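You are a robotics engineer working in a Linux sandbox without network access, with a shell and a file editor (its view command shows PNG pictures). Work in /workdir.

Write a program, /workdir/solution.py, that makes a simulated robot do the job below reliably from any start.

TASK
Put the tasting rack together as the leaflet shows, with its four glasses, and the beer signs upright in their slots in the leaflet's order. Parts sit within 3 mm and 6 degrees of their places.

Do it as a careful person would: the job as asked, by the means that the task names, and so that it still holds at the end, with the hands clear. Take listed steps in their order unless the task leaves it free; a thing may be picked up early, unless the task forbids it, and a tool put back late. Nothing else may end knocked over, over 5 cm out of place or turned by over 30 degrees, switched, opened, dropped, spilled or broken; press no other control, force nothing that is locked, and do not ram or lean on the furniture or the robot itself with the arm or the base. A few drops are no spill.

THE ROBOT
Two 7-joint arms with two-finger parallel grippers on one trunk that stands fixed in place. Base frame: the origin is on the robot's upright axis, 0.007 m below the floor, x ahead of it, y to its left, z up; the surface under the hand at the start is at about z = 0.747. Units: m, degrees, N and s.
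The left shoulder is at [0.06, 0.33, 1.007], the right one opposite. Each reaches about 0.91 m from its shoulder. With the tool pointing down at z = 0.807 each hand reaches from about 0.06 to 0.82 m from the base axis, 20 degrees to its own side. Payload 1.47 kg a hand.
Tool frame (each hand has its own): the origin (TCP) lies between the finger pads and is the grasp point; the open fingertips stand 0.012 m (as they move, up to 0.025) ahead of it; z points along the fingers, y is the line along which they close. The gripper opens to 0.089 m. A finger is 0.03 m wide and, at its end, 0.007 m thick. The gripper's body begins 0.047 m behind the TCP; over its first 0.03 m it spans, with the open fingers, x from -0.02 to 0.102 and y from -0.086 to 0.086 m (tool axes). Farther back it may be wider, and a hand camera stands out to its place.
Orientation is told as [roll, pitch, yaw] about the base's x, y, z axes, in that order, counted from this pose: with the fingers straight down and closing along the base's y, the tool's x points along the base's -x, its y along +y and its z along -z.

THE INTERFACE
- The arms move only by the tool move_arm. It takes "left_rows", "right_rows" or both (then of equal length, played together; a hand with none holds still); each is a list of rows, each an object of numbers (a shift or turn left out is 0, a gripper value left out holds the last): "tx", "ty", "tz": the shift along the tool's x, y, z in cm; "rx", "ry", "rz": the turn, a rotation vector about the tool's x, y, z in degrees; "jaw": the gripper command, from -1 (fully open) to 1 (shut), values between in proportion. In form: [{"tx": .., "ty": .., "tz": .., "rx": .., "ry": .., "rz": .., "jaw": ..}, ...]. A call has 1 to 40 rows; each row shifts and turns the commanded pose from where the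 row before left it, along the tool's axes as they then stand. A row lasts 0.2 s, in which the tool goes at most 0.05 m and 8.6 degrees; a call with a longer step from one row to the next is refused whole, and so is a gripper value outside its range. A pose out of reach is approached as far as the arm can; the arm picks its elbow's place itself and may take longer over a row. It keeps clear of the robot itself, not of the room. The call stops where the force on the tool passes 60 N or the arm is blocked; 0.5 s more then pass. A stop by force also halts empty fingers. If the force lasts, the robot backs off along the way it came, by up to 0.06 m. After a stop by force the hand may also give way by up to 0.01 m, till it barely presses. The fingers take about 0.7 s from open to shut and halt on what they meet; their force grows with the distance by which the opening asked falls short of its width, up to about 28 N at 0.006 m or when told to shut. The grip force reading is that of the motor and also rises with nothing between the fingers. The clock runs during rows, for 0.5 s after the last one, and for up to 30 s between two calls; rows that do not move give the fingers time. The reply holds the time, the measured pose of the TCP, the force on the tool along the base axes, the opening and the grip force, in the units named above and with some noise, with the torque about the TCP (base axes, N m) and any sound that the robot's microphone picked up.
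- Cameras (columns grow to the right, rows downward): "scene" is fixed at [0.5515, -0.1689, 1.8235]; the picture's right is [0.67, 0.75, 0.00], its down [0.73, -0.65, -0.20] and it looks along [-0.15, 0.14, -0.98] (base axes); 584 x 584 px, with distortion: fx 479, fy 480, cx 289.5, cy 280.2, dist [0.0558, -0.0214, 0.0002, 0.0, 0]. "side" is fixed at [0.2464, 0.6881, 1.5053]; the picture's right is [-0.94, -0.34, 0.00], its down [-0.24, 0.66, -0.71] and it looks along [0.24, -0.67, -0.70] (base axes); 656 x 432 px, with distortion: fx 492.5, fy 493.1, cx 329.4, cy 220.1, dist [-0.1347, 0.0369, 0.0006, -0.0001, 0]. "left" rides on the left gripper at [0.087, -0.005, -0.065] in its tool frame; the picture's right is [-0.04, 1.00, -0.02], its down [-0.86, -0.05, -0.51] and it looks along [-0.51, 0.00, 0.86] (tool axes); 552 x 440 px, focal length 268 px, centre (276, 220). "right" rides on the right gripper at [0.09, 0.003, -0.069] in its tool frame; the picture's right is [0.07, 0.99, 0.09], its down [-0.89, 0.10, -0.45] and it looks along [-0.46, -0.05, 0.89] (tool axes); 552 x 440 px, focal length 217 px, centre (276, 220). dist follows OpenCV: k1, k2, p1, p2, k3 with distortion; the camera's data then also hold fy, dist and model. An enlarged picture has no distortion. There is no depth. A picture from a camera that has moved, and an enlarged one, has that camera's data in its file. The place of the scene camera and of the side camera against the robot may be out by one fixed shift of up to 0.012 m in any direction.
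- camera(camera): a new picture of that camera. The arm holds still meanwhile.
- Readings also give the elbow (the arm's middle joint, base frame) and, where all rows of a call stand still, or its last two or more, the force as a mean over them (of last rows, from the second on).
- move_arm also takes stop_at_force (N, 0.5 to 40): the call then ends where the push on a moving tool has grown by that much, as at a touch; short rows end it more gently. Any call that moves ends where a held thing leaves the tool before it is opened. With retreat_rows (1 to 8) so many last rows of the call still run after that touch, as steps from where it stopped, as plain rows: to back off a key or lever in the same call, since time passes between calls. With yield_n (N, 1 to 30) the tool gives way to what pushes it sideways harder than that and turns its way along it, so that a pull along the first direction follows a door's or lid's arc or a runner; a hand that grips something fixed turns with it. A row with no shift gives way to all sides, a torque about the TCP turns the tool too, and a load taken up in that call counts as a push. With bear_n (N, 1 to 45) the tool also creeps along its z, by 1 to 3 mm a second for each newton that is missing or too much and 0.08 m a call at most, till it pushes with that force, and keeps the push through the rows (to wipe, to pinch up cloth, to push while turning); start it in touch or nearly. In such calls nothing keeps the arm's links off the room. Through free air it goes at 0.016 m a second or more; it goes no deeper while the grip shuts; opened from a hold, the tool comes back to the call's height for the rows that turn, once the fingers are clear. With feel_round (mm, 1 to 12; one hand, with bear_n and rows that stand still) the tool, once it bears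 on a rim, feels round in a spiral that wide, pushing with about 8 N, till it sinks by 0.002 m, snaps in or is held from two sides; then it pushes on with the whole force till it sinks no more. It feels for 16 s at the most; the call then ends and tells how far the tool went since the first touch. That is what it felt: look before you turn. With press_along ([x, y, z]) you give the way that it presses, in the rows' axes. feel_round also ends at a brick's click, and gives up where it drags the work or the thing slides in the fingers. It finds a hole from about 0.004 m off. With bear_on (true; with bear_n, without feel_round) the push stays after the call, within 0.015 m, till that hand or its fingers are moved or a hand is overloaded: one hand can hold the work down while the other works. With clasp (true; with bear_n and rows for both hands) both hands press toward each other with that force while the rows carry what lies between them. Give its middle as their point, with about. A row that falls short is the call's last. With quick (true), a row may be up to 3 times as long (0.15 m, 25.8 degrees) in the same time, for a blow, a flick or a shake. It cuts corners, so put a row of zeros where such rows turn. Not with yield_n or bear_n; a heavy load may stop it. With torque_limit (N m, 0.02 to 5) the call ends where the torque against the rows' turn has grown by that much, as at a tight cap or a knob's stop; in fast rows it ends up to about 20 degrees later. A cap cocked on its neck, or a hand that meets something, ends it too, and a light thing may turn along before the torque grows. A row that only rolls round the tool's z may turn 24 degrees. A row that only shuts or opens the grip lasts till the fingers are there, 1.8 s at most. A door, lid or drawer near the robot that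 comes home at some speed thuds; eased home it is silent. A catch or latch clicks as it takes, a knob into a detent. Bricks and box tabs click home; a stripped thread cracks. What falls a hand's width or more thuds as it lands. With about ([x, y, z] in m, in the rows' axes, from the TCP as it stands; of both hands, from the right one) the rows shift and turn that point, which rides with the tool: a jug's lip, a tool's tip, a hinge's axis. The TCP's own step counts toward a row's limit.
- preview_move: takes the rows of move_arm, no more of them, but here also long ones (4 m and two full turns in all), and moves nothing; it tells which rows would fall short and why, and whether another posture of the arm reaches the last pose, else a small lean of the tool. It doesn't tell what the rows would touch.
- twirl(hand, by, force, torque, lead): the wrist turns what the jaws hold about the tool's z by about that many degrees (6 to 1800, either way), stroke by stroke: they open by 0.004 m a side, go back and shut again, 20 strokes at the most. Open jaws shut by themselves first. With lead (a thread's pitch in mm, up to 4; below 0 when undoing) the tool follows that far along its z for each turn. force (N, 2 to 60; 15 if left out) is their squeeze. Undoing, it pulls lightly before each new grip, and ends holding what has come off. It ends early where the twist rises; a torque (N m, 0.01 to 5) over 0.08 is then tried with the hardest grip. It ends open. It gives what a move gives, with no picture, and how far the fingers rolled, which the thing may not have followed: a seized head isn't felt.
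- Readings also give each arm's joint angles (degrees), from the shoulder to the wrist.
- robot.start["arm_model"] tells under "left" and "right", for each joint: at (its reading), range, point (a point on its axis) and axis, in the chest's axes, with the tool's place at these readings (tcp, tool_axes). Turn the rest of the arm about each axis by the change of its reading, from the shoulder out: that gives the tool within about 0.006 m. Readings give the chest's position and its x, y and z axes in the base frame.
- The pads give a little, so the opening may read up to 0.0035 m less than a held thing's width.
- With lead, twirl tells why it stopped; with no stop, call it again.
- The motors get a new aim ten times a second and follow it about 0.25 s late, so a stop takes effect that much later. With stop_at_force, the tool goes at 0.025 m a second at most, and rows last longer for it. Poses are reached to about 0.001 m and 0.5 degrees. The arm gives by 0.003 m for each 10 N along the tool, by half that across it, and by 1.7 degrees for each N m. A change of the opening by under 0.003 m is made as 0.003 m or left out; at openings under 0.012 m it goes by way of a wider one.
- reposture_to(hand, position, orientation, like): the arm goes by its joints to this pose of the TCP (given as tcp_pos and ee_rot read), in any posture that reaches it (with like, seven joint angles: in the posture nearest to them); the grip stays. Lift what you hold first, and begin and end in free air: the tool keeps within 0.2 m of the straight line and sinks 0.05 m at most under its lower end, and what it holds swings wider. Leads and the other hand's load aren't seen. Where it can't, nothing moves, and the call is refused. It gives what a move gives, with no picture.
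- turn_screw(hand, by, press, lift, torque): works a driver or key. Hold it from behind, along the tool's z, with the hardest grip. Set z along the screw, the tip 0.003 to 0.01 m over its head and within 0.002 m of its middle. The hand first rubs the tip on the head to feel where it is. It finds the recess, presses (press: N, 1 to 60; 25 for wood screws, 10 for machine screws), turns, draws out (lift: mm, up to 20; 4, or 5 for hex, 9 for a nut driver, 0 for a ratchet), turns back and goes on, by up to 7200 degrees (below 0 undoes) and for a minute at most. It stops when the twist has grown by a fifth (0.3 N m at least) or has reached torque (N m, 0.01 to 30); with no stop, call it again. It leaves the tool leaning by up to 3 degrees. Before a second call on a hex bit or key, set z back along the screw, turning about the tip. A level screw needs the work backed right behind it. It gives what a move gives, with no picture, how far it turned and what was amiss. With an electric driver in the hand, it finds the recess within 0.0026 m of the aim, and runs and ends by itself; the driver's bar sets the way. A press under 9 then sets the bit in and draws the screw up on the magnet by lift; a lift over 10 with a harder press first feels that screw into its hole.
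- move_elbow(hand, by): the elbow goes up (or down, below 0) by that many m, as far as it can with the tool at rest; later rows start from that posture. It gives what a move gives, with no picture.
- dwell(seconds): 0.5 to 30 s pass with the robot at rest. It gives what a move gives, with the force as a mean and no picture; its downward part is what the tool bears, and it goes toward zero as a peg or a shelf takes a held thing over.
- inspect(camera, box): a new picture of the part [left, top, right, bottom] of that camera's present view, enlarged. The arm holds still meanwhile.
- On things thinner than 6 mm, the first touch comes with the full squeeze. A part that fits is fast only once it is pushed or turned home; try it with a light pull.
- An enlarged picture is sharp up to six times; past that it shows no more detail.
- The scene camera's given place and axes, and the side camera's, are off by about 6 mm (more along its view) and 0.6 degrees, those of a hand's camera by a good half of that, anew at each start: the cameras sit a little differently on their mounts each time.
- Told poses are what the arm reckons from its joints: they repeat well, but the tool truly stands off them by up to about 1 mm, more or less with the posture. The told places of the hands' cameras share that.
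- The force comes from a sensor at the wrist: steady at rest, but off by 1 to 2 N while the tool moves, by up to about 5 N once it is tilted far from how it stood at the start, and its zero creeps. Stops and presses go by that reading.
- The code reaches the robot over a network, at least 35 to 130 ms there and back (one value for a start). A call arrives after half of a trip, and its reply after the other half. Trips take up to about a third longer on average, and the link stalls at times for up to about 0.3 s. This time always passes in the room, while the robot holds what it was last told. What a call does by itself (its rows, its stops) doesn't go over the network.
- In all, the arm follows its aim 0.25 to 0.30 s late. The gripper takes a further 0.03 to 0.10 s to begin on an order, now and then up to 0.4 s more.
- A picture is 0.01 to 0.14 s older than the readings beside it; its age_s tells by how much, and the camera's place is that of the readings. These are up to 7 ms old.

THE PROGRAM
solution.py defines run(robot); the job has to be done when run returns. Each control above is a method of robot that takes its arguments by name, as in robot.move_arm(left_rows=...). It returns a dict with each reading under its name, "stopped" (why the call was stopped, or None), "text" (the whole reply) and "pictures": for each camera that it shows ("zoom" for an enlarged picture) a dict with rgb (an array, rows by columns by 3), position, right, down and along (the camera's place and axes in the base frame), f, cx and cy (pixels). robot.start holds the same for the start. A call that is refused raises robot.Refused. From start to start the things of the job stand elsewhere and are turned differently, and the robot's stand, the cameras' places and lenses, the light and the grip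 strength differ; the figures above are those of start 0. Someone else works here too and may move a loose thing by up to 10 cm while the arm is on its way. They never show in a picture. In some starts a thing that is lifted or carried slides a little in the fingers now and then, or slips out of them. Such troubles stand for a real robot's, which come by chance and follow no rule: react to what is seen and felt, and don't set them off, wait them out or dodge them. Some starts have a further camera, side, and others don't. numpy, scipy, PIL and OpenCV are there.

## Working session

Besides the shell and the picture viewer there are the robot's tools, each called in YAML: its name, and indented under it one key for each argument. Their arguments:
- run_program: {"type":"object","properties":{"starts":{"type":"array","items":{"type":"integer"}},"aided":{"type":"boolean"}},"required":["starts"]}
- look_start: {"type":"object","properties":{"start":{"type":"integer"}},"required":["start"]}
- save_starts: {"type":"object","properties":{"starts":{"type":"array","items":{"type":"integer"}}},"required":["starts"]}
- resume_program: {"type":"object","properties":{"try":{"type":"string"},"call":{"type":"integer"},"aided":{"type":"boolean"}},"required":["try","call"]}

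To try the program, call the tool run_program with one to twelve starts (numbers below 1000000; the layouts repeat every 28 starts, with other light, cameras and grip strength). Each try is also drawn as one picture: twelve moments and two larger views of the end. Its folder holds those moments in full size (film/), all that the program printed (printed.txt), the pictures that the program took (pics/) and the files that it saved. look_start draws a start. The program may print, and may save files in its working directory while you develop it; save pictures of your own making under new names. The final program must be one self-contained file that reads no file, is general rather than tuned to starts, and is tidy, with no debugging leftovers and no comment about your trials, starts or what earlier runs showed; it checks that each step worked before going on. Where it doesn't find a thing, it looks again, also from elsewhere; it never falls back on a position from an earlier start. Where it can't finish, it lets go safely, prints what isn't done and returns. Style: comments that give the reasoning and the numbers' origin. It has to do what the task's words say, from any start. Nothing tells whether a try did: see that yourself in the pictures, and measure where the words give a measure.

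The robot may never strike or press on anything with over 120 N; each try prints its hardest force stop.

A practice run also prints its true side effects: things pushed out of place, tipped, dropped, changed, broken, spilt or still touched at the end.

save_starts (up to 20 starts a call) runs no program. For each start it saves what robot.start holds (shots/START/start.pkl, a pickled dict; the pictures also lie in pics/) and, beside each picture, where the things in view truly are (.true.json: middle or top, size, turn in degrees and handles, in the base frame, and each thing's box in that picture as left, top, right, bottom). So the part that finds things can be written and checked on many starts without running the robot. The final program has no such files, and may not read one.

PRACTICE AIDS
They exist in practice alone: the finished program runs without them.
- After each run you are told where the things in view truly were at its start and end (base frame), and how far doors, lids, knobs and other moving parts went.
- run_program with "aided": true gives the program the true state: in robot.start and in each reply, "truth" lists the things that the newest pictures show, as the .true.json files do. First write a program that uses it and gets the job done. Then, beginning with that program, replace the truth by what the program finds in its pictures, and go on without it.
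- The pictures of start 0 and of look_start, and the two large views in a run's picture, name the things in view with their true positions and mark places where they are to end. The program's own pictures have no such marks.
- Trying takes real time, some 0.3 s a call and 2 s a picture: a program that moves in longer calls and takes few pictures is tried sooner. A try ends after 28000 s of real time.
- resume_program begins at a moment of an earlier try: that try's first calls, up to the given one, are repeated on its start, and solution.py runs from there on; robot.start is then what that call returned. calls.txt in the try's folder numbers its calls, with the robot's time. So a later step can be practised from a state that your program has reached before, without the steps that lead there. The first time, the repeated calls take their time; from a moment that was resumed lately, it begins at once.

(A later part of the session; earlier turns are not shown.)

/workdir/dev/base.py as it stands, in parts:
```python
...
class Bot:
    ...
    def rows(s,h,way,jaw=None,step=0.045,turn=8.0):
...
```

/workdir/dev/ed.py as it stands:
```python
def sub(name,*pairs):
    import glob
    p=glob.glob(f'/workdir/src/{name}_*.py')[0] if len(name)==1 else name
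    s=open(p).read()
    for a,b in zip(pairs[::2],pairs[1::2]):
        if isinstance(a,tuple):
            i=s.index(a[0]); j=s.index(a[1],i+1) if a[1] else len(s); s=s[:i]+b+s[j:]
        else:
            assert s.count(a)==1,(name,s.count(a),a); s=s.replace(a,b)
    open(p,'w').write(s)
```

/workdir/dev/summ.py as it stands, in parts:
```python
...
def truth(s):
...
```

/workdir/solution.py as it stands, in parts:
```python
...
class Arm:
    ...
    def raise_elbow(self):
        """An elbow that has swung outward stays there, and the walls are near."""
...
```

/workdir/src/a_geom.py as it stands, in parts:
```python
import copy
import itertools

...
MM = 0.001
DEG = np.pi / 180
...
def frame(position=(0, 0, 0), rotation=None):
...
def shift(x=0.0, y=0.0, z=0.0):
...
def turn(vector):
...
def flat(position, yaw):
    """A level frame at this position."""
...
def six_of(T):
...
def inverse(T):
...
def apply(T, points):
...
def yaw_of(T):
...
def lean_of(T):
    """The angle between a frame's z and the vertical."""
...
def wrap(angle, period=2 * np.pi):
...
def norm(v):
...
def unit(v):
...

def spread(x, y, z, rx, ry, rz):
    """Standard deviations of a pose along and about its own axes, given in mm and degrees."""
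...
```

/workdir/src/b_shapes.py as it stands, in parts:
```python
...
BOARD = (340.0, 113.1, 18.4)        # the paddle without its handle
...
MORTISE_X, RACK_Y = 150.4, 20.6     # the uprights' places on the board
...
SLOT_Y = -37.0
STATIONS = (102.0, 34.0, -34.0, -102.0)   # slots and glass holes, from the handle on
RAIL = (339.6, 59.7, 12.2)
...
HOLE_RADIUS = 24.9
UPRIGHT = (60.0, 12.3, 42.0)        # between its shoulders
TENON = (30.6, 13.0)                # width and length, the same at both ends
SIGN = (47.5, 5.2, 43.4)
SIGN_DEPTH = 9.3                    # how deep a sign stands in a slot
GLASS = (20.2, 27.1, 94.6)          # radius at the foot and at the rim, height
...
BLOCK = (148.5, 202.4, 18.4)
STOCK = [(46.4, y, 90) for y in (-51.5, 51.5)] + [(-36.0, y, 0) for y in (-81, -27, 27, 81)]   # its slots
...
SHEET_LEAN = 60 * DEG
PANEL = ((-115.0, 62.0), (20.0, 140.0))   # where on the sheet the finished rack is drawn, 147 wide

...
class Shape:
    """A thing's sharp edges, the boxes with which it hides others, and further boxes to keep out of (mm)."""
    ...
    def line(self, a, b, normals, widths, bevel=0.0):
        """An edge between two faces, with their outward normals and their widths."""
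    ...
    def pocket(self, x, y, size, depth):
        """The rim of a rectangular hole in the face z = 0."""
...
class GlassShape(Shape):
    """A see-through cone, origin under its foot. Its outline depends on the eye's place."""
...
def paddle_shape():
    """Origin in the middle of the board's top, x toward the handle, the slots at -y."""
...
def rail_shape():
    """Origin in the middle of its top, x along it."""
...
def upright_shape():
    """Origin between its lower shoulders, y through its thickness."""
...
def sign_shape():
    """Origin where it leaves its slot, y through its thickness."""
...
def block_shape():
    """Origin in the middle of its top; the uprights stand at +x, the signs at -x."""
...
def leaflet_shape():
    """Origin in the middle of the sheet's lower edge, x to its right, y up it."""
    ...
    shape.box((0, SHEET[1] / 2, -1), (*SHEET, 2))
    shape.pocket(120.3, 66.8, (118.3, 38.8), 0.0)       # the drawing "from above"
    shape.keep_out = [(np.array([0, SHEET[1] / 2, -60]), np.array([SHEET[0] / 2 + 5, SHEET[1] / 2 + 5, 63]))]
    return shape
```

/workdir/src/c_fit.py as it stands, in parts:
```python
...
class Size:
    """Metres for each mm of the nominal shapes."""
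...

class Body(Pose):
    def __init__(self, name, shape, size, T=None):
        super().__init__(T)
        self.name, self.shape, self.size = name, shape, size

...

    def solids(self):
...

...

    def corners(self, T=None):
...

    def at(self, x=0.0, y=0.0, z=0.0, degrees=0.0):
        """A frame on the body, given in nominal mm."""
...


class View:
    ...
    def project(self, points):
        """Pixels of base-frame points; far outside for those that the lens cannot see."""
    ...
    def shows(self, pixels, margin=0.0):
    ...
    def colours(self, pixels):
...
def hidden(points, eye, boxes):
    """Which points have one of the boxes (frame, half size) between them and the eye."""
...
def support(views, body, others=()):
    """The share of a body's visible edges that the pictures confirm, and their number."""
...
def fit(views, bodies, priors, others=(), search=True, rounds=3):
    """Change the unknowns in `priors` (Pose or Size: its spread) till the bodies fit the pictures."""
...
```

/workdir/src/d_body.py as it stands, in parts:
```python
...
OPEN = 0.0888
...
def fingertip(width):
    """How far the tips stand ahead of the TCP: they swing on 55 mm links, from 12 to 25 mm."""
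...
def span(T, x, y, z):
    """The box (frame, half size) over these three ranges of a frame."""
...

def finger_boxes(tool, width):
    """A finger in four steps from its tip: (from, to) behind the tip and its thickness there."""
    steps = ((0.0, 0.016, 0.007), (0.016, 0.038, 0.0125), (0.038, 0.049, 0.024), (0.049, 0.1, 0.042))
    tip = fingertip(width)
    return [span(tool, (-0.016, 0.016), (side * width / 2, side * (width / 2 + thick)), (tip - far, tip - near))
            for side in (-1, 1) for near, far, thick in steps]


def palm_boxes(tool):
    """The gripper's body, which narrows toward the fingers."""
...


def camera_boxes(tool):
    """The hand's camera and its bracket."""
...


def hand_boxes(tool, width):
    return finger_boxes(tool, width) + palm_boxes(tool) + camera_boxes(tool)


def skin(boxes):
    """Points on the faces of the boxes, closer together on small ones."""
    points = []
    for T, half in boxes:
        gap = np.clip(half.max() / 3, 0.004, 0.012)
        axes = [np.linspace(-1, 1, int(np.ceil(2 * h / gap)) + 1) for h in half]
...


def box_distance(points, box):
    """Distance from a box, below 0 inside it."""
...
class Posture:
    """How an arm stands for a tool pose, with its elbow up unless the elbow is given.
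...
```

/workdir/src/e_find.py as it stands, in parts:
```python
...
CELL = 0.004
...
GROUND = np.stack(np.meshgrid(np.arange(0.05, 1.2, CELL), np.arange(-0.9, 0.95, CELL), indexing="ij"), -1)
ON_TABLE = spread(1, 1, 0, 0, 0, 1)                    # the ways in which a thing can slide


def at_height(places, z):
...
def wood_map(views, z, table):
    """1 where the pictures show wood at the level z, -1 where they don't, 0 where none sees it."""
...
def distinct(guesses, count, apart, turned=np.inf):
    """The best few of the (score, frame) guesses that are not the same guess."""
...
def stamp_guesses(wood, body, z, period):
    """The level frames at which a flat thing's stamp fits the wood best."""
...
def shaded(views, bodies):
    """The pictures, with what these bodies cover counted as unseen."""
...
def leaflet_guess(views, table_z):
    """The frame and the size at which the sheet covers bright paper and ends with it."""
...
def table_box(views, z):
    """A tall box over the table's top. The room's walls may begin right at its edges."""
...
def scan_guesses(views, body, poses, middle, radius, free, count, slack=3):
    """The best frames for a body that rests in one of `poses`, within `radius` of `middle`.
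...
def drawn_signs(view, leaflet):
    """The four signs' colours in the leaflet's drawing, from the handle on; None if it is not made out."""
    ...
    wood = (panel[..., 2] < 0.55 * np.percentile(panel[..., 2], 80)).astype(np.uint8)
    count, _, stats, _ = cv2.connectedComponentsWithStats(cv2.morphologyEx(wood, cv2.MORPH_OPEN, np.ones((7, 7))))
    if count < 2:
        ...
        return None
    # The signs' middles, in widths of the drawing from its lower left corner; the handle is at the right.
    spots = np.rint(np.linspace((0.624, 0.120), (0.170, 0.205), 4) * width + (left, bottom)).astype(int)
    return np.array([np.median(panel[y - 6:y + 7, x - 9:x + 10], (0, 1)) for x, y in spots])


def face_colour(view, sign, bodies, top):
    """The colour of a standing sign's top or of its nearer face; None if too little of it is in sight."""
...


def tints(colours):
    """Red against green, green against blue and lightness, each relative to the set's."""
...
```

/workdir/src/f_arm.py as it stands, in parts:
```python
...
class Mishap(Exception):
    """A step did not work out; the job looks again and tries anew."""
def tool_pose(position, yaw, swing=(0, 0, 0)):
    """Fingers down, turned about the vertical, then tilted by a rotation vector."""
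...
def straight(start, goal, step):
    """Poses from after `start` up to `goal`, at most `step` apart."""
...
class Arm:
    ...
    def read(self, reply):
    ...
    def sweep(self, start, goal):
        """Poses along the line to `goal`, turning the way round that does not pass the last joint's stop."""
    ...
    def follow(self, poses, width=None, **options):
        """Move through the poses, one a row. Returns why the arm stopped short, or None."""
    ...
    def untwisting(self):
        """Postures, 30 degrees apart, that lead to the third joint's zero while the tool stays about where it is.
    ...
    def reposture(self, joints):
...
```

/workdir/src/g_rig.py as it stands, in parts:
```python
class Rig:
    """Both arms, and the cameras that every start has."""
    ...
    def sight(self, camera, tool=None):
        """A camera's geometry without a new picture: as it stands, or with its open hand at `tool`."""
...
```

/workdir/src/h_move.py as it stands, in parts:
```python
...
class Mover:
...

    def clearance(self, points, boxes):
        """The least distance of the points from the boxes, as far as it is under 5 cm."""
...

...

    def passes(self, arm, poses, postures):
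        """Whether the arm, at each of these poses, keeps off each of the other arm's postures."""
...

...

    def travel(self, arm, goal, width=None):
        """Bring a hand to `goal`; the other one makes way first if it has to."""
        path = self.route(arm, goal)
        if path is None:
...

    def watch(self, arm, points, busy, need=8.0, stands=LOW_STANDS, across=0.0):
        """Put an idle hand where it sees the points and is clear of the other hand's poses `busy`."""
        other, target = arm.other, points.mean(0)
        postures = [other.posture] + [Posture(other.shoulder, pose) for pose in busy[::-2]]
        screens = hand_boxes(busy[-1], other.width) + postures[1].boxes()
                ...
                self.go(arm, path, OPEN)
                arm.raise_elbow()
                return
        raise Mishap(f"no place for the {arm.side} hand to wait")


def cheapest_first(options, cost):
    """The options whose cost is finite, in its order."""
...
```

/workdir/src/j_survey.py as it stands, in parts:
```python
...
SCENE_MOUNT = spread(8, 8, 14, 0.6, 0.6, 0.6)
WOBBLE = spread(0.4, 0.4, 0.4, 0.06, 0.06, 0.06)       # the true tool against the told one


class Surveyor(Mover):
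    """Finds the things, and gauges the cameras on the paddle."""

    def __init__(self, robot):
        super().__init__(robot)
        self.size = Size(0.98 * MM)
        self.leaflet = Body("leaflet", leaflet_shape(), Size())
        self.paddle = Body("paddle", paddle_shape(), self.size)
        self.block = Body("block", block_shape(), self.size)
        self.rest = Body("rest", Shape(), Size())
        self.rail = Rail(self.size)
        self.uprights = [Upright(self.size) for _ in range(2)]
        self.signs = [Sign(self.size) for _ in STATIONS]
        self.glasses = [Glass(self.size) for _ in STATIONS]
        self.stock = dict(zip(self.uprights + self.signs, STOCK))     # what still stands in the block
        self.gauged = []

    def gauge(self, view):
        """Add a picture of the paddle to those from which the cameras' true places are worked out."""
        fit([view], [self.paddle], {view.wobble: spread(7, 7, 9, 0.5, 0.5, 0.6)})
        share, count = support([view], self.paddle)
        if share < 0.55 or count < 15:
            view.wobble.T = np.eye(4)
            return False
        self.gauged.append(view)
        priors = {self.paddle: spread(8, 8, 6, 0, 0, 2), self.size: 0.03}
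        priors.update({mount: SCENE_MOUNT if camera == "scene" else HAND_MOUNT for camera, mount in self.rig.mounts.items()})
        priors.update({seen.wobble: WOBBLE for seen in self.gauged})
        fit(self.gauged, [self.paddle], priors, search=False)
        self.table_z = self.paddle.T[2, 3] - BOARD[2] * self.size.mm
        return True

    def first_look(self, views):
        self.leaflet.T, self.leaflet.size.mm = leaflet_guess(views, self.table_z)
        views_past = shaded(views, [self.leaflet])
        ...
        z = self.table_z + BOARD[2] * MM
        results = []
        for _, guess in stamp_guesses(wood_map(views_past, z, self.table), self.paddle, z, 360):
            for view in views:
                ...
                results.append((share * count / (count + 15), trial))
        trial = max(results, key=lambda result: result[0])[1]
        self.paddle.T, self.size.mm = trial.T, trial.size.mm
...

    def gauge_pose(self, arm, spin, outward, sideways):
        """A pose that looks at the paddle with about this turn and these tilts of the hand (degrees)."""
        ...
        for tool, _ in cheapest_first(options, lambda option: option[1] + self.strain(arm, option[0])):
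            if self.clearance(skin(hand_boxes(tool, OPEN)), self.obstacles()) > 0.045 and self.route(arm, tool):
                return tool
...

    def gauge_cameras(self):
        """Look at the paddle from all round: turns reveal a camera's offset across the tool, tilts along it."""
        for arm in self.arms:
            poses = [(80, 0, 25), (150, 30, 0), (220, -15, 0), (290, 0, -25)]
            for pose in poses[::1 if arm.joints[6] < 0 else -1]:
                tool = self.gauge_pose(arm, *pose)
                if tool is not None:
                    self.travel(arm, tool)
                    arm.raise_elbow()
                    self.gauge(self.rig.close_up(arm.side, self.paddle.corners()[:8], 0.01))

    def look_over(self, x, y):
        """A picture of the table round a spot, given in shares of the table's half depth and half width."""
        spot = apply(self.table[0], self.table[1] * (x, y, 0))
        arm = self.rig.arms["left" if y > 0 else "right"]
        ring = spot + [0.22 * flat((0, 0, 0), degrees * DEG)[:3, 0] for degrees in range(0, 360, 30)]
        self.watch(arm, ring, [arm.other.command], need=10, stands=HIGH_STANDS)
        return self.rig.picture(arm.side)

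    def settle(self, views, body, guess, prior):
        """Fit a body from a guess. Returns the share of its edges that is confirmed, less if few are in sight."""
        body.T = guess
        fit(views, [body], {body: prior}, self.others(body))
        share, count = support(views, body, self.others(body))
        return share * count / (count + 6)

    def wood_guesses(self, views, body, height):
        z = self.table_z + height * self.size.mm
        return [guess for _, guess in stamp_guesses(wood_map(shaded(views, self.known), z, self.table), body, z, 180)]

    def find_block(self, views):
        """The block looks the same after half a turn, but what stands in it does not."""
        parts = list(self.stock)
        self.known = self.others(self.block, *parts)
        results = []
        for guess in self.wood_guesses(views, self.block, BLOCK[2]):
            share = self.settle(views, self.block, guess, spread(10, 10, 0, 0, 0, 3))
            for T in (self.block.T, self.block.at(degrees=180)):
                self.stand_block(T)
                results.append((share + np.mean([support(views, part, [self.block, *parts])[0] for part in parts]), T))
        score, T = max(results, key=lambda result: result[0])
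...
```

```bash
cd /workdir && cat > /tmp/e.py <<'E'
exec(open('dev/ed.py').read())
sub('a',"import copy\n","import collections\nimport contextlib\nimport copy\n",
'''def spread(x, y, z''','''def best_of(scored):
    """The tuple with the highest first item."""
    return max(scored, key=lambda item: item[0])


def spread(x, y, z''')
sub('b',"PANEL = ((-115.0, 62.0), (20.0, 140.0))   # where on the sheet the finished rack is drawn, 147 wide",
"PANEL = ((-140.0, 85.0), (-5.0, 165.0))   # the part of the sheet in which the finished rack is drawn\nDRAWING = (147.0, 61.0)             # that drawing's wooden parts",
'''    shape.pocket(120.3, 66.8, (118.3, 38.8), 0.0)       # the drawing "from above"\n''','')
sub('d',("def finger_boxes","def palm_boxes"),'''def finger_boxes(tool, width):
    """A finger in steps from its rounded tip: from and to (mm behind the tip), half its width, its thickness."""
    steps = np.array([(0, 3, 12, 7), (3, 16, 16, 7), (16, 38, 16, 12.5), (38, 49, 16, 24), (49, 100, 16, 42)]) * MM
    tip = fingertip(width)
    return [span(tool, (-half, half), (side * width / 2, side * (width / 2 + thick)), (tip - far, tip - near))
            for side in (-1, 1) for near, far, half, thick in steps]


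''',
("def camera_boxes","def skin"),'''def hand_boxes(tool, width):
    """The gripper with the camera, its bracket and the wrist."""
    return finger_boxes(tool, width) + palm_boxes(tool) + [
        span(tool, (0.07, 0.115), (-0.024, 0.024), (-0.105, -0.05)),
        span(tool, (0.04, 0.09), (-0.012, 0.012), (-0.16, -0.09)),
        span(tool, (-0.045, 0.045), (-0.045, 0.045), (-0.3, -0.16))]


''',"gap = np.clip(half.max() / 3, 0.004, 0.012)","gap = max(half.max() / 3, 0.004)")
sub('e',"ON_TABLE = spread(1, 1, 0, 0, 0, 1)                    # the ways in which a thing can slide\n","",
("    count, _, stats, _ = cv2.connectedComponentsWithStats(cv2.morphologyEx(wood","    # The signs' middles"),
'''    blobs = cv2.connectedComponentsWithStats(cv2.morphologyEx(wood, cv2.MORPH_OPEN, np.ones((7, 7))))[2]
    corner, extent = blobs[:, :2], blobs[:, 2:4]
    whole = (corner > 0) & (corner + extent < wood.shape[::-1]) & (np.abs(extent / 2 / DRAWING - 1) < 0.15)
    if whole.all(1).sum() != 1:
        return None
    left, bottom, width, height, _ = blobs[whole.all(1)][0]
''',
("    # The signs' middles","    return np.array([np.median(panel"),
'''    # The signs' middles, in shares of the drawing from its lower left corner; the handle is at the right.
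    spots = np.rint(np.linspace((0.624, 0.285), (0.170, 0.485), 4) * (width, height) + (left, bottom)).astype(int)
''',
("def face_colour","def tints"),'''def top_colour(view, sign, bodies):
    """The colour of a sign's uppermost face, which the lamps light evenly; None if it is out of sight."""
    up = sign.T[2, :3]
    spots = np.array([(x, 0, z) for x in np.linspace(-0.8, 0.8, 9) for z in np.linspace(-0.8, 0.8, 5)])
    spots[:, np.abs(up).argmax()] = np.sign(up[np.abs(up).argmax()])
    box, half = sign.solids()[0]
    points = apply(box, spots * half)
    pixels = view.project(points)
    boxes = view.screens + [solid for body in bodies for solid in body.solids()]
    shown = view.shows(pixels) & ~hidden(points, view.T[:3, 3], boxes)
    return np.median(view.colours(pixels[shown]), 0) if shown.mean() > 0.5 else None


def lettering_height(view, sign):
    """How far above a sign's middle its lettering lies (mm). It is centred on the part that shows in a slot."""
    box, half = sign.solids()[0]
    heights = np.linspace(-0.85, 0.85, 60)
    side = np.sign(apply(inverse(box), view.T[:3, 3])[1])
    spots = np.array([[(x, side, z) for x in np.linspace(-0.8, 0.8, 60)] for z in heights])
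    face = view.colours(view.project(apply(box, spots * half))).sum(-1)
    # Along a row of letters the brightness changes quickly, under a shadow slowly.
    busy = (face - cv2.blur(face, (15, 1))).std(1)
    lettered = heights[busy > busy.min() + 0.45 * np.ptp(busy)]
    return (lettered.min() + lettered.max()) / 2 * SIGN[2] / 2


''')
sub('h',
("    def clearance(","    def passes("),'''    def route(self, arm, goal):
        """Up, across and down to `goal`, just high enough to clear everything; None if no height does."""
        start = arm.command
        bulk = skin(hand_boxes(np.eye(4), arm.width) + (arm.load.bulk(arm.in_hand) if arm.load else []))
        boxes = self.obstacles(arm.load)
        # A loose glass may have been moved since it was seen, so its surroundings are avoided where reach allows.
        around = [span(frame(body.T[:3, 3]), (-0.13, 0.13), (-0.13, 0.13), (0, GLASS[2] * body.size.mm))
                  for body in self.others(arm.load) if body.name == "glass" and not body.seat]
        for avoided, rise in itertools.product((boxes + around, boxes), np.arange(0, 0.3, 0.02)):
            height = min(start[2, 3], goal[2, 3]) + rise
            up, over = (shift(z=max(height - T[2, 3], 0)) @ T for T in (start, goal))
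            if any(Posture(arm.shoulder, T).reach > Posture.STRETCHED for T in (up, over)):
                continue
            across = arm.sweep(up, over)
            # The margin covers half the distance between two rows.
            if all(clearance(apply(pose, bulk), avoided) > 0.023 for pose in [up] + across[::-1]):
                return ((arm.sweep(start, up) if up[2, 3] > start[2, 3] + MM else []) + across
                        + (arm.sweep(over, goal) if over[2, 3] > goal[2, 3] + MM else [goal]))
        return None

''',
'''    def travel(self, arm, goal, width=None):
        """Bring a hand to `goal`; the other one makes way first if it has to."""
''','''    def untwist(self, arm):
        """Bring an empty arm's elbow up. The hand strays by about 1 cm for each step of that."""
        postures = [] if arm.load else arm.untwisting()
        if postures and clearance(skin(hand_boxes(arm.tool, arm.width)), self.obstacles()) > 0.011 * len(postures):
            with contextlib.suppress(arm.robot.Refused):
                for joints in postures:
                    arm.reposture(joints)

    def travel(self, arm, goal, width=None):
        """Bring a hand to `goal`; the other one makes way first if it has to."""
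        self.untwist(arm)
''',
'''        other, target = arm.other, points.mean(0)
''','''        self.untwist(arm)
        other, target = arm.other, points.mean(0)
''',
'''                arm.raise_elbow()
''','',
'''def cheapest_first(''','''def clearance(points, boxes):
    """The least distance of the points from the boxes, as far as it is under 5 cm."""
    least, low, high = 0.05, points.min(0), points.max(0)
    for T, half in boxes:
        extent = np.abs(T[:3, :3]) @ half + max(least, 0)
        if ((T[:3, 3] + extent > low) & (T[:3, 3] - extent < high)).all():
            least = min(least, box_distance(points, (T, half)).min())
    return least


def cheapest_first(''')
E
python3 /tmp/e.py
cat > src/i_parts.py <<'E'


# ---------------------------------------------------------------------------
# The loose parts, and how a hand can hold them
# ---------------------------------------------------------------------------

class Seat:
    """A place for a part: a hole in the paddle or the block, which moves with it, or a spot on the table."""

    def __init__(self, T, holder=None):
        self.holder = holder
        self.local = inverse(holder.T) @ T if holder else T

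    @property
    def T(self):
        return self.holder.T @ self.local if self.holder else self.local

    def turned(self, degrees):
        return Seat(self.T @ turn(Z * degrees * DEG), self.holder)


class Grasp:
    """A hold on a part, from where the fingertips end and how the hand is turned and then tilted.

    `room` is left beside each open finger. With `low`, the tips go down to what the part lies on.
    """

    def __init__(self, part, tips, degrees, tilt, width, cost, room=0.008, low=False):
        mm = part.size.mm
        self.width, self.cost, self.room, self.low = width * mm, cost, room, low
        self.T = (tool_pose(np.multiply(tips, mm), degrees * DEG) @ turn(Y * tilt * DEG)
                  @ shift(z=-fingertip(self.width)))
        self.kind = (degrees, tilt)


def tilt_cost(tilt):
    return abs(tilt) / 30 + (tilt / 30) ** 2


class Part(Body):
    DEPTH = 0.0                 # how far it sinks into its place (mm)
    TURNS = (0, 180)            # the turns at which it fits its place
    TILTS = (0, 12, -12, 24, -24, 36, -36)              # of the hand about its closing line, for reach
    RESTS = ()                  # how it can rest on a level surface: degrees about its x, its origin's height
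    SEEN = np.ones(6)           # the shifts and turns that show in a picture

    def __init__(self, name, shape, size):
        super().__init__(name, shape, size)
        self.seat = None        # where it sits in the block or on the paddle, if it does

    def grasps(self):
        raise NotImplementedError

    def resting(self, rest, position, degrees):
        return flat(position + Z * rest[1] * self.size.mm, degrees * DEG) @ turn(X * rest[0] * DEG)

    def sits_in(self, seat):
        """Within 2.5 mm and 4 degrees, a little better than the task asks."""
        off = inverse(seat.T) @ self.T
        twist = abs(wrap(yaw_of(off), np.pi)) * self.SEEN[5]
        return norm(off[:3, 3]) < 0.0025 and max(lean_of(off), twist) < 4 * DEG

    def fallen_grasps(self, z, width, deep, low):
        """Holds on a part that lies, with the fingers' corners `deep` below its middle.

        A hand that leans toward the part's top can stand it up by leaning the other way.
        """
        grasps = []
        for degrees, tilt, side in itertools.product((90, 270), (36, 45, 54, 72, 90, 108), (-1, 1)):
            # A finger is 30 mm wide, and its corners are rounded by 5 mm.
            corner = (10 * abs(np.cos(tilt * DEG)) + 5 - 5 * np.sin(tilt * DEG)) * MM / self.size.mm
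            y = -side * np.sin(degrees * DEG) * (deep - corner)
            grasps.append(Grasp(self, (0, y, z), degrees, side * tilt, width, 4 + abs(tilt - 45) / 90, low=low))
        return grasps


class Upright(Part):
    DEPTH = TENON[1]
    RESTS = ((0, TENON[1]), (90, UPRIGHT[1] / 2))

    def __init__(self, size):
        super().__init__("upright", upright_shape(), size)

    def grasps(self):
        """By its faces, which squares it with the hand, or else by its edges."""
        wide, thick, _ = UPRIGHT
        holds = [(28, 0, thick, 0.0), (22, 90, wide, 0.5)]
        return [Grasp(self, (0, 0, z), degrees + turned, tilt, width, cost + tilt_cost(tilt))
                for z, degrees, width, cost in holds for turned in self.TURNS for tilt in self.TILTS
                ] + self.fallen_grasps(19, wide, thick / 2 - 1, True)


class Sign(Part):
    DEPTH = SIGN_DEPTH
    RESTS = ((0, SIGN_DEPTH), (90, SIGN[1] / 2))

    def __init__(self, size):
        super().__init__("sign", sign_shape(), size)

    def grasps(self):
        """By its faces, as deep as the rail beside the slots allows, or else by its edges."""
        wide, thick, _ = SIGN
        holds = [(z, 0, thick, z / 100) for z in (15, 19, 22)] + [(14, 90, wide, 0.8)]
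        return [Grasp(self, (0, 0, z), degrees + turned, tilt, width, cost + tilt_cost(tilt))
                for z, degrees, width, cost in holds for turned in self.TURNS for tilt in self.TILTS
                ] + self.fallen_grasps(14, wide, thick / 2 - 1, True)


class Rail(Part):
    DEPTH = TENON[1]
    RESTS = ((0, RAIL[2]),)

    def __init__(self, size):
        super().__init__("rail", rail_shape(), size)

    def grasps(self):
        """Across its width; or by the web between two holes, where the hand can lean out for reach."""
        across = [Grasp(self, (x, 0, z), degrees, 0, RAIL[1], abs(x) / 50 + (z + 10) / 5, room=0.005)
                  for x in range(-68, 69, 17) for z in (-10, -7.5) for degrees in (0, 180)]
        # The flat fingers touch a round hole with their edges, 15 mm from their middle.
        web = STATIONS[0] - STATIONS[1] - 2 * np.sqrt(HOLE_RADIUS ** 2 - (0.015 / self.size.mm) ** 2)
        return across + [Grasp(self, (x, 0, abs(tilt) / 6 - 11), degrees, tilt, web, 1 + abs(x) / 50 + tilt_cost(tilt), 0.01)
                         for x in (-68, 0, 68) for degrees in (90, 270) for tilt in (0, 10, -10, 18, -18, 26, -26)]


class Glass(Part):
    DEPTH = UPRIGHT[2] + RAIL[2]
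    TURNS = range(0, 360, 30)
    RESTS = ((0, 0.0), (85.8, GLASS[0]))                # a lying cone's axis rises toward the rim
    SEEN = np.array([1, 1, 1, 1, 1, 0])

    def __init__(self, size):
        super().__init__("glass", GlassShape(), size)

    def grasps(self):
        """Round the part that stays above the rail."""
        width = 2 * GLASS[1]
        return [Grasp(self, (0, 0, 68), degrees, tilt, width, tilt_cost(tilt), room=0.01)
                for degrees in self.TURNS for tilt in self.TILTS] + self.fallen_grasps(68, width, 14, False)
E
python3 - <<'E'
exec(open('/workdir/dev/lib.py').read())
s=Sign(Size())
for g in s.fallen_grasps(14,47.5,1.6,True)[:6]+s.fallen_grasps(14,47.5,1.6,True)[14:16]:
    p=skin(finger_boxes(g.T,g.width)[:2])/MM; print(g.kind,g.T[:3,2],p.min(0)[1:],p.max(0)[1:])
E
```

```text
(90, -36) [ 0.      0.5878 -0.809 ] [-30.9001   6.9466] [ 2.6297 36.3488]
(90, 36) [-0.     -0.5878 -0.809 ] [-2.6297  6.9466] [30.9001 36.3488]
(90, -45) [ 0.      0.7071 -0.7071] [-29.563    4.8076] [ 2.2569 36.6274]
(90, 45) [-0.     -0.7071 -0.7071] [-2.2569  4.8076] [29.563  36.6274]
(90, -54) [ 0.      0.809  -0.5878] [-27.5816   2.8191] [ 1.8207 36.3488]
(90, 54) [-0.     -0.809  -0.5878] [-1.8207  2.8191] [27.5816 36.3488]
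(270, -45) [-0.     -0.7071 -0.7071] [-2.2569  4.8076] [29.563  36.6274]
(270, 45) [ 0.      0.7071 -0.7071] [-29.563    4.8076] [ 2.2569 36.6274]
```

```bash
cd /workdir && cat > /tmp/e.py <<'E'
exec(open('dev/ed.py').read())
sub('j',
("WOBBLE = ","    def gauge(self"),'''WOBBLE = spread(0.4, 0.4, 0.4, 0.06, 0.06, 0.06)       # the true tool against the told one
# Where the table is looked over, in shares of its half depth and half width.
LOOKOUTS = ((0, 0.5), (0, -0.4), (0, 0.05), (-0.5, 0.65), (0.4, -0.6), (0.5, 0.6), (-0.5, -0.6), (-0.6, -0.05))


class Surveyor(Mover):
    """Finds the things, and gauges the cameras on the paddle."""

    def __init__(self, robot):
        super().__init__(robot)
        self.size = Size(0.98 * MM)
        self.leaflet = Body("leaflet", leaflet_shape(), Size())
        self.paddle = Body("paddle", paddle_shape(), self.size)
        self.block = Body("block", block_shape(), self.size)
        self.rest = Body("rest", Shape(), Size())
        self.rail = Rail(self.size)
        self.uprights = [Upright(self.size) for _ in range(2)]
        self.signs = [Sign(self.size) for _ in STATIONS]
        self.glasses = [Glass(self.size) for _ in STATIONS]
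        for part, (x, y, degrees) in zip(self.uprights + self.signs, STOCK):
            part.seat = Seat(self.block.at(x, y, 0, degrees), self.block)
        self.gauged = []

    @property
    def parts(self):
        return [*self.uprights, self.rail, *self.signs, *self.glasses]

    def carry_along(self, holder):
        """Put what sits in the block or on the paddle where that now is. Returns these parts."""
        riders = [part for part in self.parts if part.seat and part.seat.holder is holder]
        for part in riders:
            part.T = part.seat.T
        return riders

    # -- the cameras --------------------------------------------------------

''',
("    def first_look","        results = []\n        for _, guess"),'''    def find_furniture(self, views):
        self.leaflet.T, self.leaflet.size.mm = leaflet_guess(views, self.table_z)
        self.table = table_box(shaded(views, [self.leaflet]), self.table_z)

    def first_look(self, views):
        """Find the paddle while the cameras still disagree, so in each picture by itself."""
        self.find_furniture(views)
        self.known, self.gauged = [self.leaflet], []
''',
"        for _, guess in stamp_guesses(wood_map(views_past, z, self.table), self.paddle, z, 360):","        for guess in self.wood_guesses(views, self.paddle, BOARD[2]):",
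("        trial = max(results, key=lambda result: result[0])[1]","    def gauge_pose"),'''        _, trial = best_of(results)
        self.paddle.T, self.size.mm = trial.T, trial.size.mm
        self.known.append(self.paddle)
        return any([self.gauge(view) for view in views])

''',
"self.clearance(skin","clearance(skin",
("    def gauge_cameras",None),'''    def gauge_cameras(self):
        """Look at the paddle from all round: turns reveal a camera's offset across the tool, tilts along it.

        Returns whether the pictures agree, which they don't if the paddle was moved meanwhile.
        """
        missed = 0
        for arm in self.arms:
            poses = [(80, 0, 25), (150, 30, 0), (220, -15, 0), (290, 0, -25)]
            for pose in poses[::1 if arm.joints[6] < 0 else -1]:
                tool = self.gauge_pose(arm, *pose)
                if tool is not None:
                    self.travel(arm, tool)
                    missed += not self.gauge(self.rig.close_up(arm.side, self.paddle.corners()[:8], 0.01))
        return missed < 2 and all(norm(view.wobble.T[:3, 3]) < 0.002 and support([view], self.paddle)[0] > 0.45
                                  for view in self.gauged)

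    # -- looking ------------------------------------------------------------

    def look_at(self, arm, spot, radius, stands=LOW_STANDS):
        ring = np.array([flat(spot, degrees * DEG) @ (radius, 0, 0, 1) for degrees in range(0, 360, 30)])[:, :3]
        self.watch(arm, ring, [arm.other.command], need=10, stands=stands)
        return self.rig.picture(arm.side)

    def nearer_arm(self, spot):
        return min(self.arms, key=lambda arm: norm(spot - arm.shoulder))

    def look_over(self, lookout):
        spot = apply(self.table[0], self.table[1] * (*lookout, 0))
        return self.look_at(self.nearer_arm(spot), spot, 0.22, HIGH_STANDS)

    def search(self, name, find, views):
        """Try `find` on the pictures, and add new ones from elsewhere till it succeeds."""
        lookouts = list(LOOKOUTS[2:] + LOOKOUTS[:2])
        while not find(views[-6:]):
            if not lookouts:
                raise Mishap(f"the {name} cannot be found")
            views += [self.look_over(lookouts.pop(0)), self.look_over(lookouts.pop(0)), self.rig.picture("scene")]

    def settle(self, views, body, guess, *priors):
        """Fit a body from a guess, with each of the ever looser priors; a looser one has to fit clearly better.

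        Returns the share of its edges that is confirmed, less if few are in sight.
        """
        results = []
        for looseness, prior in enumerate(priors):
            body.T = guess
            fit(views, [body], {body: prior * body.SEEN}, self.others(body))
            share, count = support(views, body, self.others(body))
            results.append((share * count / (count + 6) - 0.08 * looseness, body.T))
        score, body.T = best_of(results)
        return score

    def wood_guesses(self, views, body, height):
        z = self.table_z + height * self.size.mm
        wood = wood_map(shaded(views, self.known), z, self.table)
        return [guess for _, guess in stamp_guesses(wood, body, z, 360 if body is self.paddle else 180)]

    def find_holder(self, views, holder):
        """Find the block or the paddle. Their holes, and what stands in these, tell which way round they lie."""
        bodies = [holder, *self.carry_along(holder)]
        self.known = self.others(*bodies)
        results = []
        for guess in self.wood_guesses(views, holder, BLOCK[2]):
            self.settle(views, holder, guess, spread(10, 10, 0, 0, 0, 3))
            for holder.T in (holder.T, holder.at(degrees=180)):
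                self.carry_along(holder)
                shares = [support(views, body, bodies)[0] for body in bodies]
                results.append(((shares[0] + np.mean(shares)) / 2, holder.T))
        score, holder.T = best_of(results)
        self.carry_along(holder)
        self.known += bodies
        return score > 0.55

    def find_rail(self, views):
        """It lies on a rest as thick as itself, or beside that, or aslant on it."""
        self.known = self.others(self.rail)
        score, self.rail.T = best_of((self.settle(views, self.rail, guess, spread(6, 6, 6, 6, 1.5, 1.5)), self.rail.T)
                                     for guess in self.wood_guesses(views, self.rail, 1.7 * RAIL[2])[:3])
        if score > 0.6:
            self.known.append(self.rail)
        return self.rail in self.known

    def map_rest(self, views):
        """Whatever further wood shows near the rail is its rest, which the fingers must spare."""
        z = self.table_z + RAIL[2] * MM
        wood = wood_map(shaded(views, self.known), z, self.table)
        cells = at_height(GROUND[::2, ::2][wood[::2, ::2] > 0.3], z)
        half = np.array([CELL / MM, CELL / MM, RAIL[2] / 2])
        self.rest.shape.keep_out = [(cell / MM - Z * half, half) for cell in cells if norm(cell - self.rail.T[:3, 3]) < 0.24]
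        self.known.append(self.rest)

    def bare_table(self, points):
        """Where on the table nothing stands that is known."""
        points = at_height(points[..., :2], self.table_z + 0.01)
        free = box_distance(points, self.table) < -0.01
        for box in self.obstacles(self.rest):
            free &= box_distance(points, box) > 0.012
        return free

    def find_glasses(self, views):
        """Find the glasses that are not known, standing anywhere on the table."""
        missing = [glass for glass in self.glasses if glass not in self.known]
        probe = Glass(self.size)
        guesses = scan_guesses(shaded(views, [self.leaflet]), probe, [shift(z=self.table_z)], self.table[0][:3, 3],
                               norm(self.table[1][:2]), self.bare_table, len(missing) + 4)
        results = [(self.settle(views, probe, guess, spread(3, 3, 0, 0, 0, 0)) + match, probe.T) for match, guess in guesses]
        for glass, (score, T) in zip(missing, distinct(results, len(missing), 0.045)):
            if score > 0.9:
                glass.T = T
                self.known.append(glass)
        return all(glass in self.known for glass in self.glasses)

    # -- parts that are not where they were ---------------------------------

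    def resting_guesses(self, views, part, middle, radius):
        """Frames in which the part may stand or lie round a spot, on the table or on the block or the paddle."""
        boards = [holder.solids()[0] for holder in (self.paddle, self.block)]

        def free(points):
            over = np.min([box_distance(at_height(points[..., :2], box[0][2, 3]), box) for box in boards], 0)
            return (over < 0.005 if raised else over > 0) & (box_distance(points, self.table) < 0)

        guesses = []
        for rest, raised in itertools.product(part.RESTS, (0.0, BOARD[2] * self.size.mm)):
            level = Z * (self.table_z + raised)
            poses = [part.resting(rest, level, degrees) for degrees in part.headings(rest)]
            guesses += scan_guesses(views, part, poses, middle, radius, free, 3)
        return [guess for _, guess in distinct(guesses, 8, 0.01, 30 * DEG)]

    def find_part(self, views, part, guesses, least):
        """Fit the part from each guess, and take the best fit if it is good enough and is no other part."""
        self.known = self.others(part)
        twins = [body.corners().mean(0) for body in self.known if body.name == part.name]
        results = [(0.0, part.T)]
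        for guess in guesses:
            up = np.abs(guess[2, :3])
            self.settle(views, part, guess, spread(*(4 - 3.3 * up), *(0.5 + 5 * up)), spread(5, 5, 5, 9, 9, 9))
            score = self.settle(views, part, part.T, spread(1, 1, 1, 1.5, 1.5, 1.5))
            if all(norm(part.corners().mean(0) - twin) > 0.012 for twin in twins):
                results.append((score, part.T))
        score, T = best_of(results)
        part.T = T if score > least else results[0][1]
        if score > least:
            self.known.append(part)
        return part in self.known

    def locate(self, part, likely=()):
        """Find a part anew: where it is likely to be, then all round where it was, then all over the table."""
        middle, part.seat = at_height(part.T[:2, 3], self.table_z), None
        self.known = self.others(part)
        near = self.nearer_arm(middle)
        views = [self.look_at(arm, middle, 0.14) for arm in (near, near.other)]
        views.append(self.rig.close_up("scene", middle[None], 0.28))

        def find(views, middle, radius):
            if part is self.rail:
                return self.find_rail(views)
            return (part in self.glasses and self.find_glasses(views)
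                    or self.find_part(views, part, self.resting_guesses(views, part, middle, radius), 0.62))

        if not (self.find_part(views, part, [part.T, *likely], 0.72) or find(views, middle, 0.2)):
            self.search(part.name, lambda more: find(more[-3:], self.table[0][:3, 3], norm(self.table[1][:2])), views)

    # -- the leaflet --------------------------------------------------------

    def read_leaflet(self, camera, approach):
        """The colours of the signs in the drawing of the finished rack, from the handle on, or None."""
        panel = np.array([self.leaflet.at(x, y, 1)[:3, 3] for x in np.linspace(*PANEL[0], 8)[1:-1]
                          for y in np.linspace(*PANEL[1], 6)[1:-1]])
        if approach:
            arm = self.rig.arms[camera]
            self.watch(arm, panel, [arm.other.command], need=10)
        if in_sight(self.rig.sight(camera), panel) < 0.9:
            return None
        return drawn_signs(self.rig.close_up(camera, panel, 0.04), self.leaflet)

    def sign_colours(self, stands):
        """The four signs' colours in one picture, or None."""
        tops = np.array([sign.at(x, 0, 40)[:3, 3] for sign in self.signs for x in (-20, 20)])
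        arm = self.nearer_arm(tops.mean(0))
        self.watch(arm, tops, [arm.other.command], need=10, stands=stands)
        view = self.rig.close_up(arm.side, tops, 0.05)
        self.settle([view], self.block, self.block.T, spread(2, 2, 0, 0, 0, 1))
        self.carry_along(self.block)
        if min(self.settle([view], sign, sign.T, spread(0.7, 0.7, 0, 3, 0, 1.5)) for sign in self.signs) < 0.4:
            return None
        colours = [top_colour(view, sign, self.known) for sign in self.signs]
        return None if any(colour is None for colour in colours) else np.array(colours)

    def order_signs(self):
        """Sort the signs as drawn. The best pairing does not depend on a camera's colour cast or gain."""
        readers = [("scene", False), ("left", False), ("right", False), ("left", True), ("right", True)]
        for reader, stands in zip(2 * readers, itertools.cycle((LOW_STANDS, HIGH_STANDS))):
            drawn = self.read_leaflet(*reader)
            if drawn is None:
                continue
            seen = self.sign_colours(stands)
            if seen is None:
                self.find_stock([self.rig.picture(camera) for camera in Rig.CAMERAS])
                continue
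            likeness = tints(drawn) @ tints(seen).T
            (first, order), (second, _) = sorted(((likeness[range(4), order].sum(), order)
                                                  for order in itertools.permutations(range(4))), reverse=True)[:2]
            if first > 0.88 and first - second > 0.1:   # 1 for a perfect match
                self.signs = [self.signs[k] for k in order]
                return
        raise Mishap("the signs cannot be matched with the leaflet")

    def find_stock(self, views):
        """Find the block, and any upright or sign that is not in its slot there."""
        self.search("block", lambda newest: self.find_holder(newest, self.block), views)
        for part in self.carry_along(self.block):
            share, count = support(views[-6:], part, self.known)
            if share < 0.3 and count > 10:
                self.locate(part)

    def survey(self):
        views = list(self.rig.first.values())
        for arm in self.arms:
            self.untwist(arm)
        for _ in range(3):
            self.search("paddle", self.first_look, views)
            if self.gauge_cameras():
                break
            views = [self.rig.picture(camera) for camera in Rig.CAMERAS]
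        views += [*map(self.look_over, LOOKOUTS[:2]), self.rig.picture("scene")]
        self.find_furniture(views[-6:])
        self.find_stock(views)
        self.search("rail", self.find_rail, views)
        self.map_rest(views[-6:])
        self.search("fourth glass", self.find_glasses, views)
        self.order_signs()
''')
sub('c','''class Body(Pose):
''','''class Body(Pose):
    SEEN = np.ones(6)           # the shifts and turns that show in a picture

''')
sub('i','''    SEEN = np.ones(6)           # the shifts and turns that show in a picture
''','',
("class Seat:","class Grasp"),'''class Seat:
    """A place for a part: a hole in the paddle or the block, which moves with it, or a spot on the table."""

    def __init__(self, T, holder=None):
        self.holder, self.local = holder, T
        if holder:                                      # kept in nominal mm, as the kit's size may not be final
            self.local = inverse(holder.T) @ T
            self.local[:3, 3] /= holder.size.mm

    @property
    def T(self):
        if self.holder:
            return self.holder.at(*self.local[:3, 3]) @ frame(rotation=self.local[:3, :3])
        return self.local

    def turned(self, degrees):
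        return Seat(self.T @ turn(Z * degrees * DEG), self.holder)


''',
'''    def resting(self, rest,''','''    def headings(self, rest):
        """The turns about the vertical at which a resting part looks different."""
        return range(0, 180, 10)

    def resting(self, rest,''',
'''    def grasps(self):
        """Round the part''','''    def headings(self, rest):
        return range(0, 360, 8) if rest[0] else (0,)

    def grasps(self):
        """Round the part''')
E
python3 /tmp/e.py
rm src/k_job.py
cat > src/k_plan.py <<'E'


# ---------------------------------------------------------------------------
# Choosing the hand, the hold and any stop on the way
# ---------------------------------------------------------------------------

LET_GO = 0.004              # each finger opens this far to let go

Leg = collections.namedtuple("Leg", "cost arm grasp seat")


class Planner:
    """Plans how one part is moved. `failures` counts the kinds of hold that have not worked for it."""

    def __init__(self, job, part, failures):
        self.job, self.part, self.failures = job, part, failures
        self.grasps, self.boxes = part.grasps(), job.obstacles(part)
        self.strains, self.rooms = {}, {}

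    def strain(self, arm, tool):
        """The hand comes from above, so it leans by 60 degrees at most and closes about level."""
        slant = abs(tool[2, 1])
        if tool[2, 2] > -0.5 or slant > 0.6:
            return np.inf
        key = (arm, *np.round(tool, 4).ravel())
        if key not in self.strains:
            self.strains[key] = 4 * slant + max(self.job.strain(arm, shift(z=rise) @ tool) for rise in (0.0, 0.07))
        return self.strains[key]

    def room(self, tool, grasp, opened):
        """The least distance of the hand from the table and from all but the part, as it opens."""
        key = (grasp.width, opened, *np.round(tool, 4).ravel())
        if key not in self.rooms:
            tool = shift(z=0.003 * grasp.low) @ tool    # there the tips are meant to touch
            points = skin(hand_boxes(tool, grasp.width + 2 * opened) + finger_boxes(tool, grasp.width))
            self.rooms[key] = min(clearance(points, self.boxes), points[:, 2].min() - self.job.table_z)
        return self.rooms[key]

    def direct(self, source, seat):
        """The best leg that takes the part from the frame `source` to `seat`, or None."""
        options = []
        seats = [(turned, turned.T) for turned in map(seat.turned, self.part.TURNS)]
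        for arm, grasp in itertools.product(self.job.arms, self.grasps):
            take = source @ grasp.T
            cost = (grasp.cost + self.strain(arm, take) + 2 * norm(take[:3, 3] - arm.shoulder)
                    + self.failures[arm, grasp.kind])
            if cost < np.inf:
                options += [Leg(cost + self.strain(arm, T @ grasp.T) + 0.1 * norm(T[:3, 0] - source[:3, 0]),
                                arm, grasp, turned) for turned, T in seats]
        best = None
        for leg in cheapest_first(options, lambda option: option.cost):
            if best and leg.cost > best.cost:
                break
            rooms = np.array([self.room(source @ leg.grasp.T, leg.grasp, leg.grasp.room),
                              self.room(leg.seat.T @ leg.grasp.T, leg.grasp, LET_GO)])
            cost = leg.cost + np.maximum(1 - rooms / 0.005, 0).sum()
            if rooms.min() > MM and (not best or cost < best.cost):
                best = leg._replace(cost=cost)
        return best

    def empty_holes(self):
        """The holes in the paddle and the block in which the part can wait."""
        job, holes = self.job, []
        if self.part in job.uprights:
            holes = [(job.paddle, (x, RACK_Y, 90)) for x in (-MORTISE_X, MORTISE_X)] + [(job.block, at) for at in STOCK[:2]]
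        elif self.part in job.signs:
            holes = [(job.paddle, (x, SLOT_Y, 0)) for x in STATIONS] + [(job.block, at) for at in STOCK[2:]]
        seats = [Seat(holder.at(x, y, 0, degrees), holder) for holder, (x, y, degrees) in holes]
        return [seat for seat in seats if all(norm(part.T[:3, 3] - seat.T[:3, 3]) > 0.003 for part in job.parts)]

    def bare_spots(self, rest):
        """Roomy spots on the table, in handy places, at which the part can rest in this way."""
        job = self.job
        points = at_height(GROUND, job.table_z)
        room = cv2.distanceTransform(job.bare_table(points).astype(np.uint8), cv2.DIST_L2, 3) * CELL
        seats = []
        for handy in ((0.5, -0.25), (0.5, 0.0), (0.5, 0.25)):
            spot = points.reshape(-1, 3)[(norm(GROUND - handy) - 6 * np.minimum(room, 0.08)).argmin()]
            seats += [Seat(self.part.resting(rest, spot, degrees)) for degrees in range(0, 360 if rest[0] else 180, 45)]
        return [seat for seat in seats if clearance(skin(self.part.bulk(seat.T)), self.boxes) > 0.012]

    def first_leg(self, seat):
        """The first leg of the best way to the seat: straight there, or else by way of ever less steady stops."""
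        source = self.part.T
        standing, *lying = self.part.RESTS
        stages = [self.empty_holes] + [lambda rest=rest: self.bare_spots(rest) for rest in (standing, *lying)]
        onward, best = [(0.0, seat)], self.direct(source, seat)
        for extra, stage in enumerate(stages, 1):
            if best and best.cost < 4 + 2 * extra:      # a stop could hardly be better
                break
            goals = sorted(onward, key=lambda goal: goal[0])[:5]
            for stop in stage():
                legs = [(self.direct(stop.T, goal), cost) for cost, goal in goals]
                remaining = extra + min((leg.cost + cost for leg, cost in legs if leg), default=np.inf)
                if remaining < np.inf:
                    onward.append((remaining, stop))
                    leg = self.direct(source, stop)
                    if leg and (not best or leg.cost + remaining < best.cost):
                        best = leg._replace(cost=leg.cost + remaining)
        if best is None:
            raise Mishap(f"no hand can bring the {self.part.name} to its place")
        return best
E
cat > src/l_job.py <<'E'


# ---------------------------------------------------------------------------
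# The job
# ---------------------------------------------------------------------------

HOVER = 0.009               # a part waits this far over its hole while it is measured
CLOSE = spread(0.6, 0.6, 0.5, 0.6, 0.6, 0.6)           # a part that is right where it is expected


class Assembler(Surveyor):
    def __init__(self, robot):
        super().__init__(robot)
        self.strayed = set()                            # the paddle or the block, once it was missed
        self.places = {}                                # where each part belongs

    # -- measuring ----------------------------------------------------------

    def close_ups(self, points, margin, holder):
        """Pictures of the points from the hands, nearest first, each lined up on the holder if there is one."""
        def distance(arm):
            return norm(self.rig.sight(arm.side).T[:3, 3] - points.mean(0))

        # A camera's aim is good to about 0.15 degrees: too little from afar, unless it can be lined up.
        views = [self.rig.close_up(arm.side, points, margin) for arm in sorted(self.arms, key=distance)
                 if in_sight(self.rig.sight(arm.side), points) > 0.2 and distance(arm) < (0.8 if holder else 0.42)]
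        return self.follow_holder(views, holder) if holder else views

    def follow_holder(self, views, holder):
        """Measure where the paddle or the block lies now. Returns the pictures that agree on it."""
        before = holder.T
        self.settle(views[:1], holder, before, spread(0.5, 0.5, 0, 0, 0, 0.2), spread(3, 3, 0, 0, 0, 1))
        for view in views[1:]:
            fit([view], [holder], {view.wobble: 2 * WOBBLE}, self.known)
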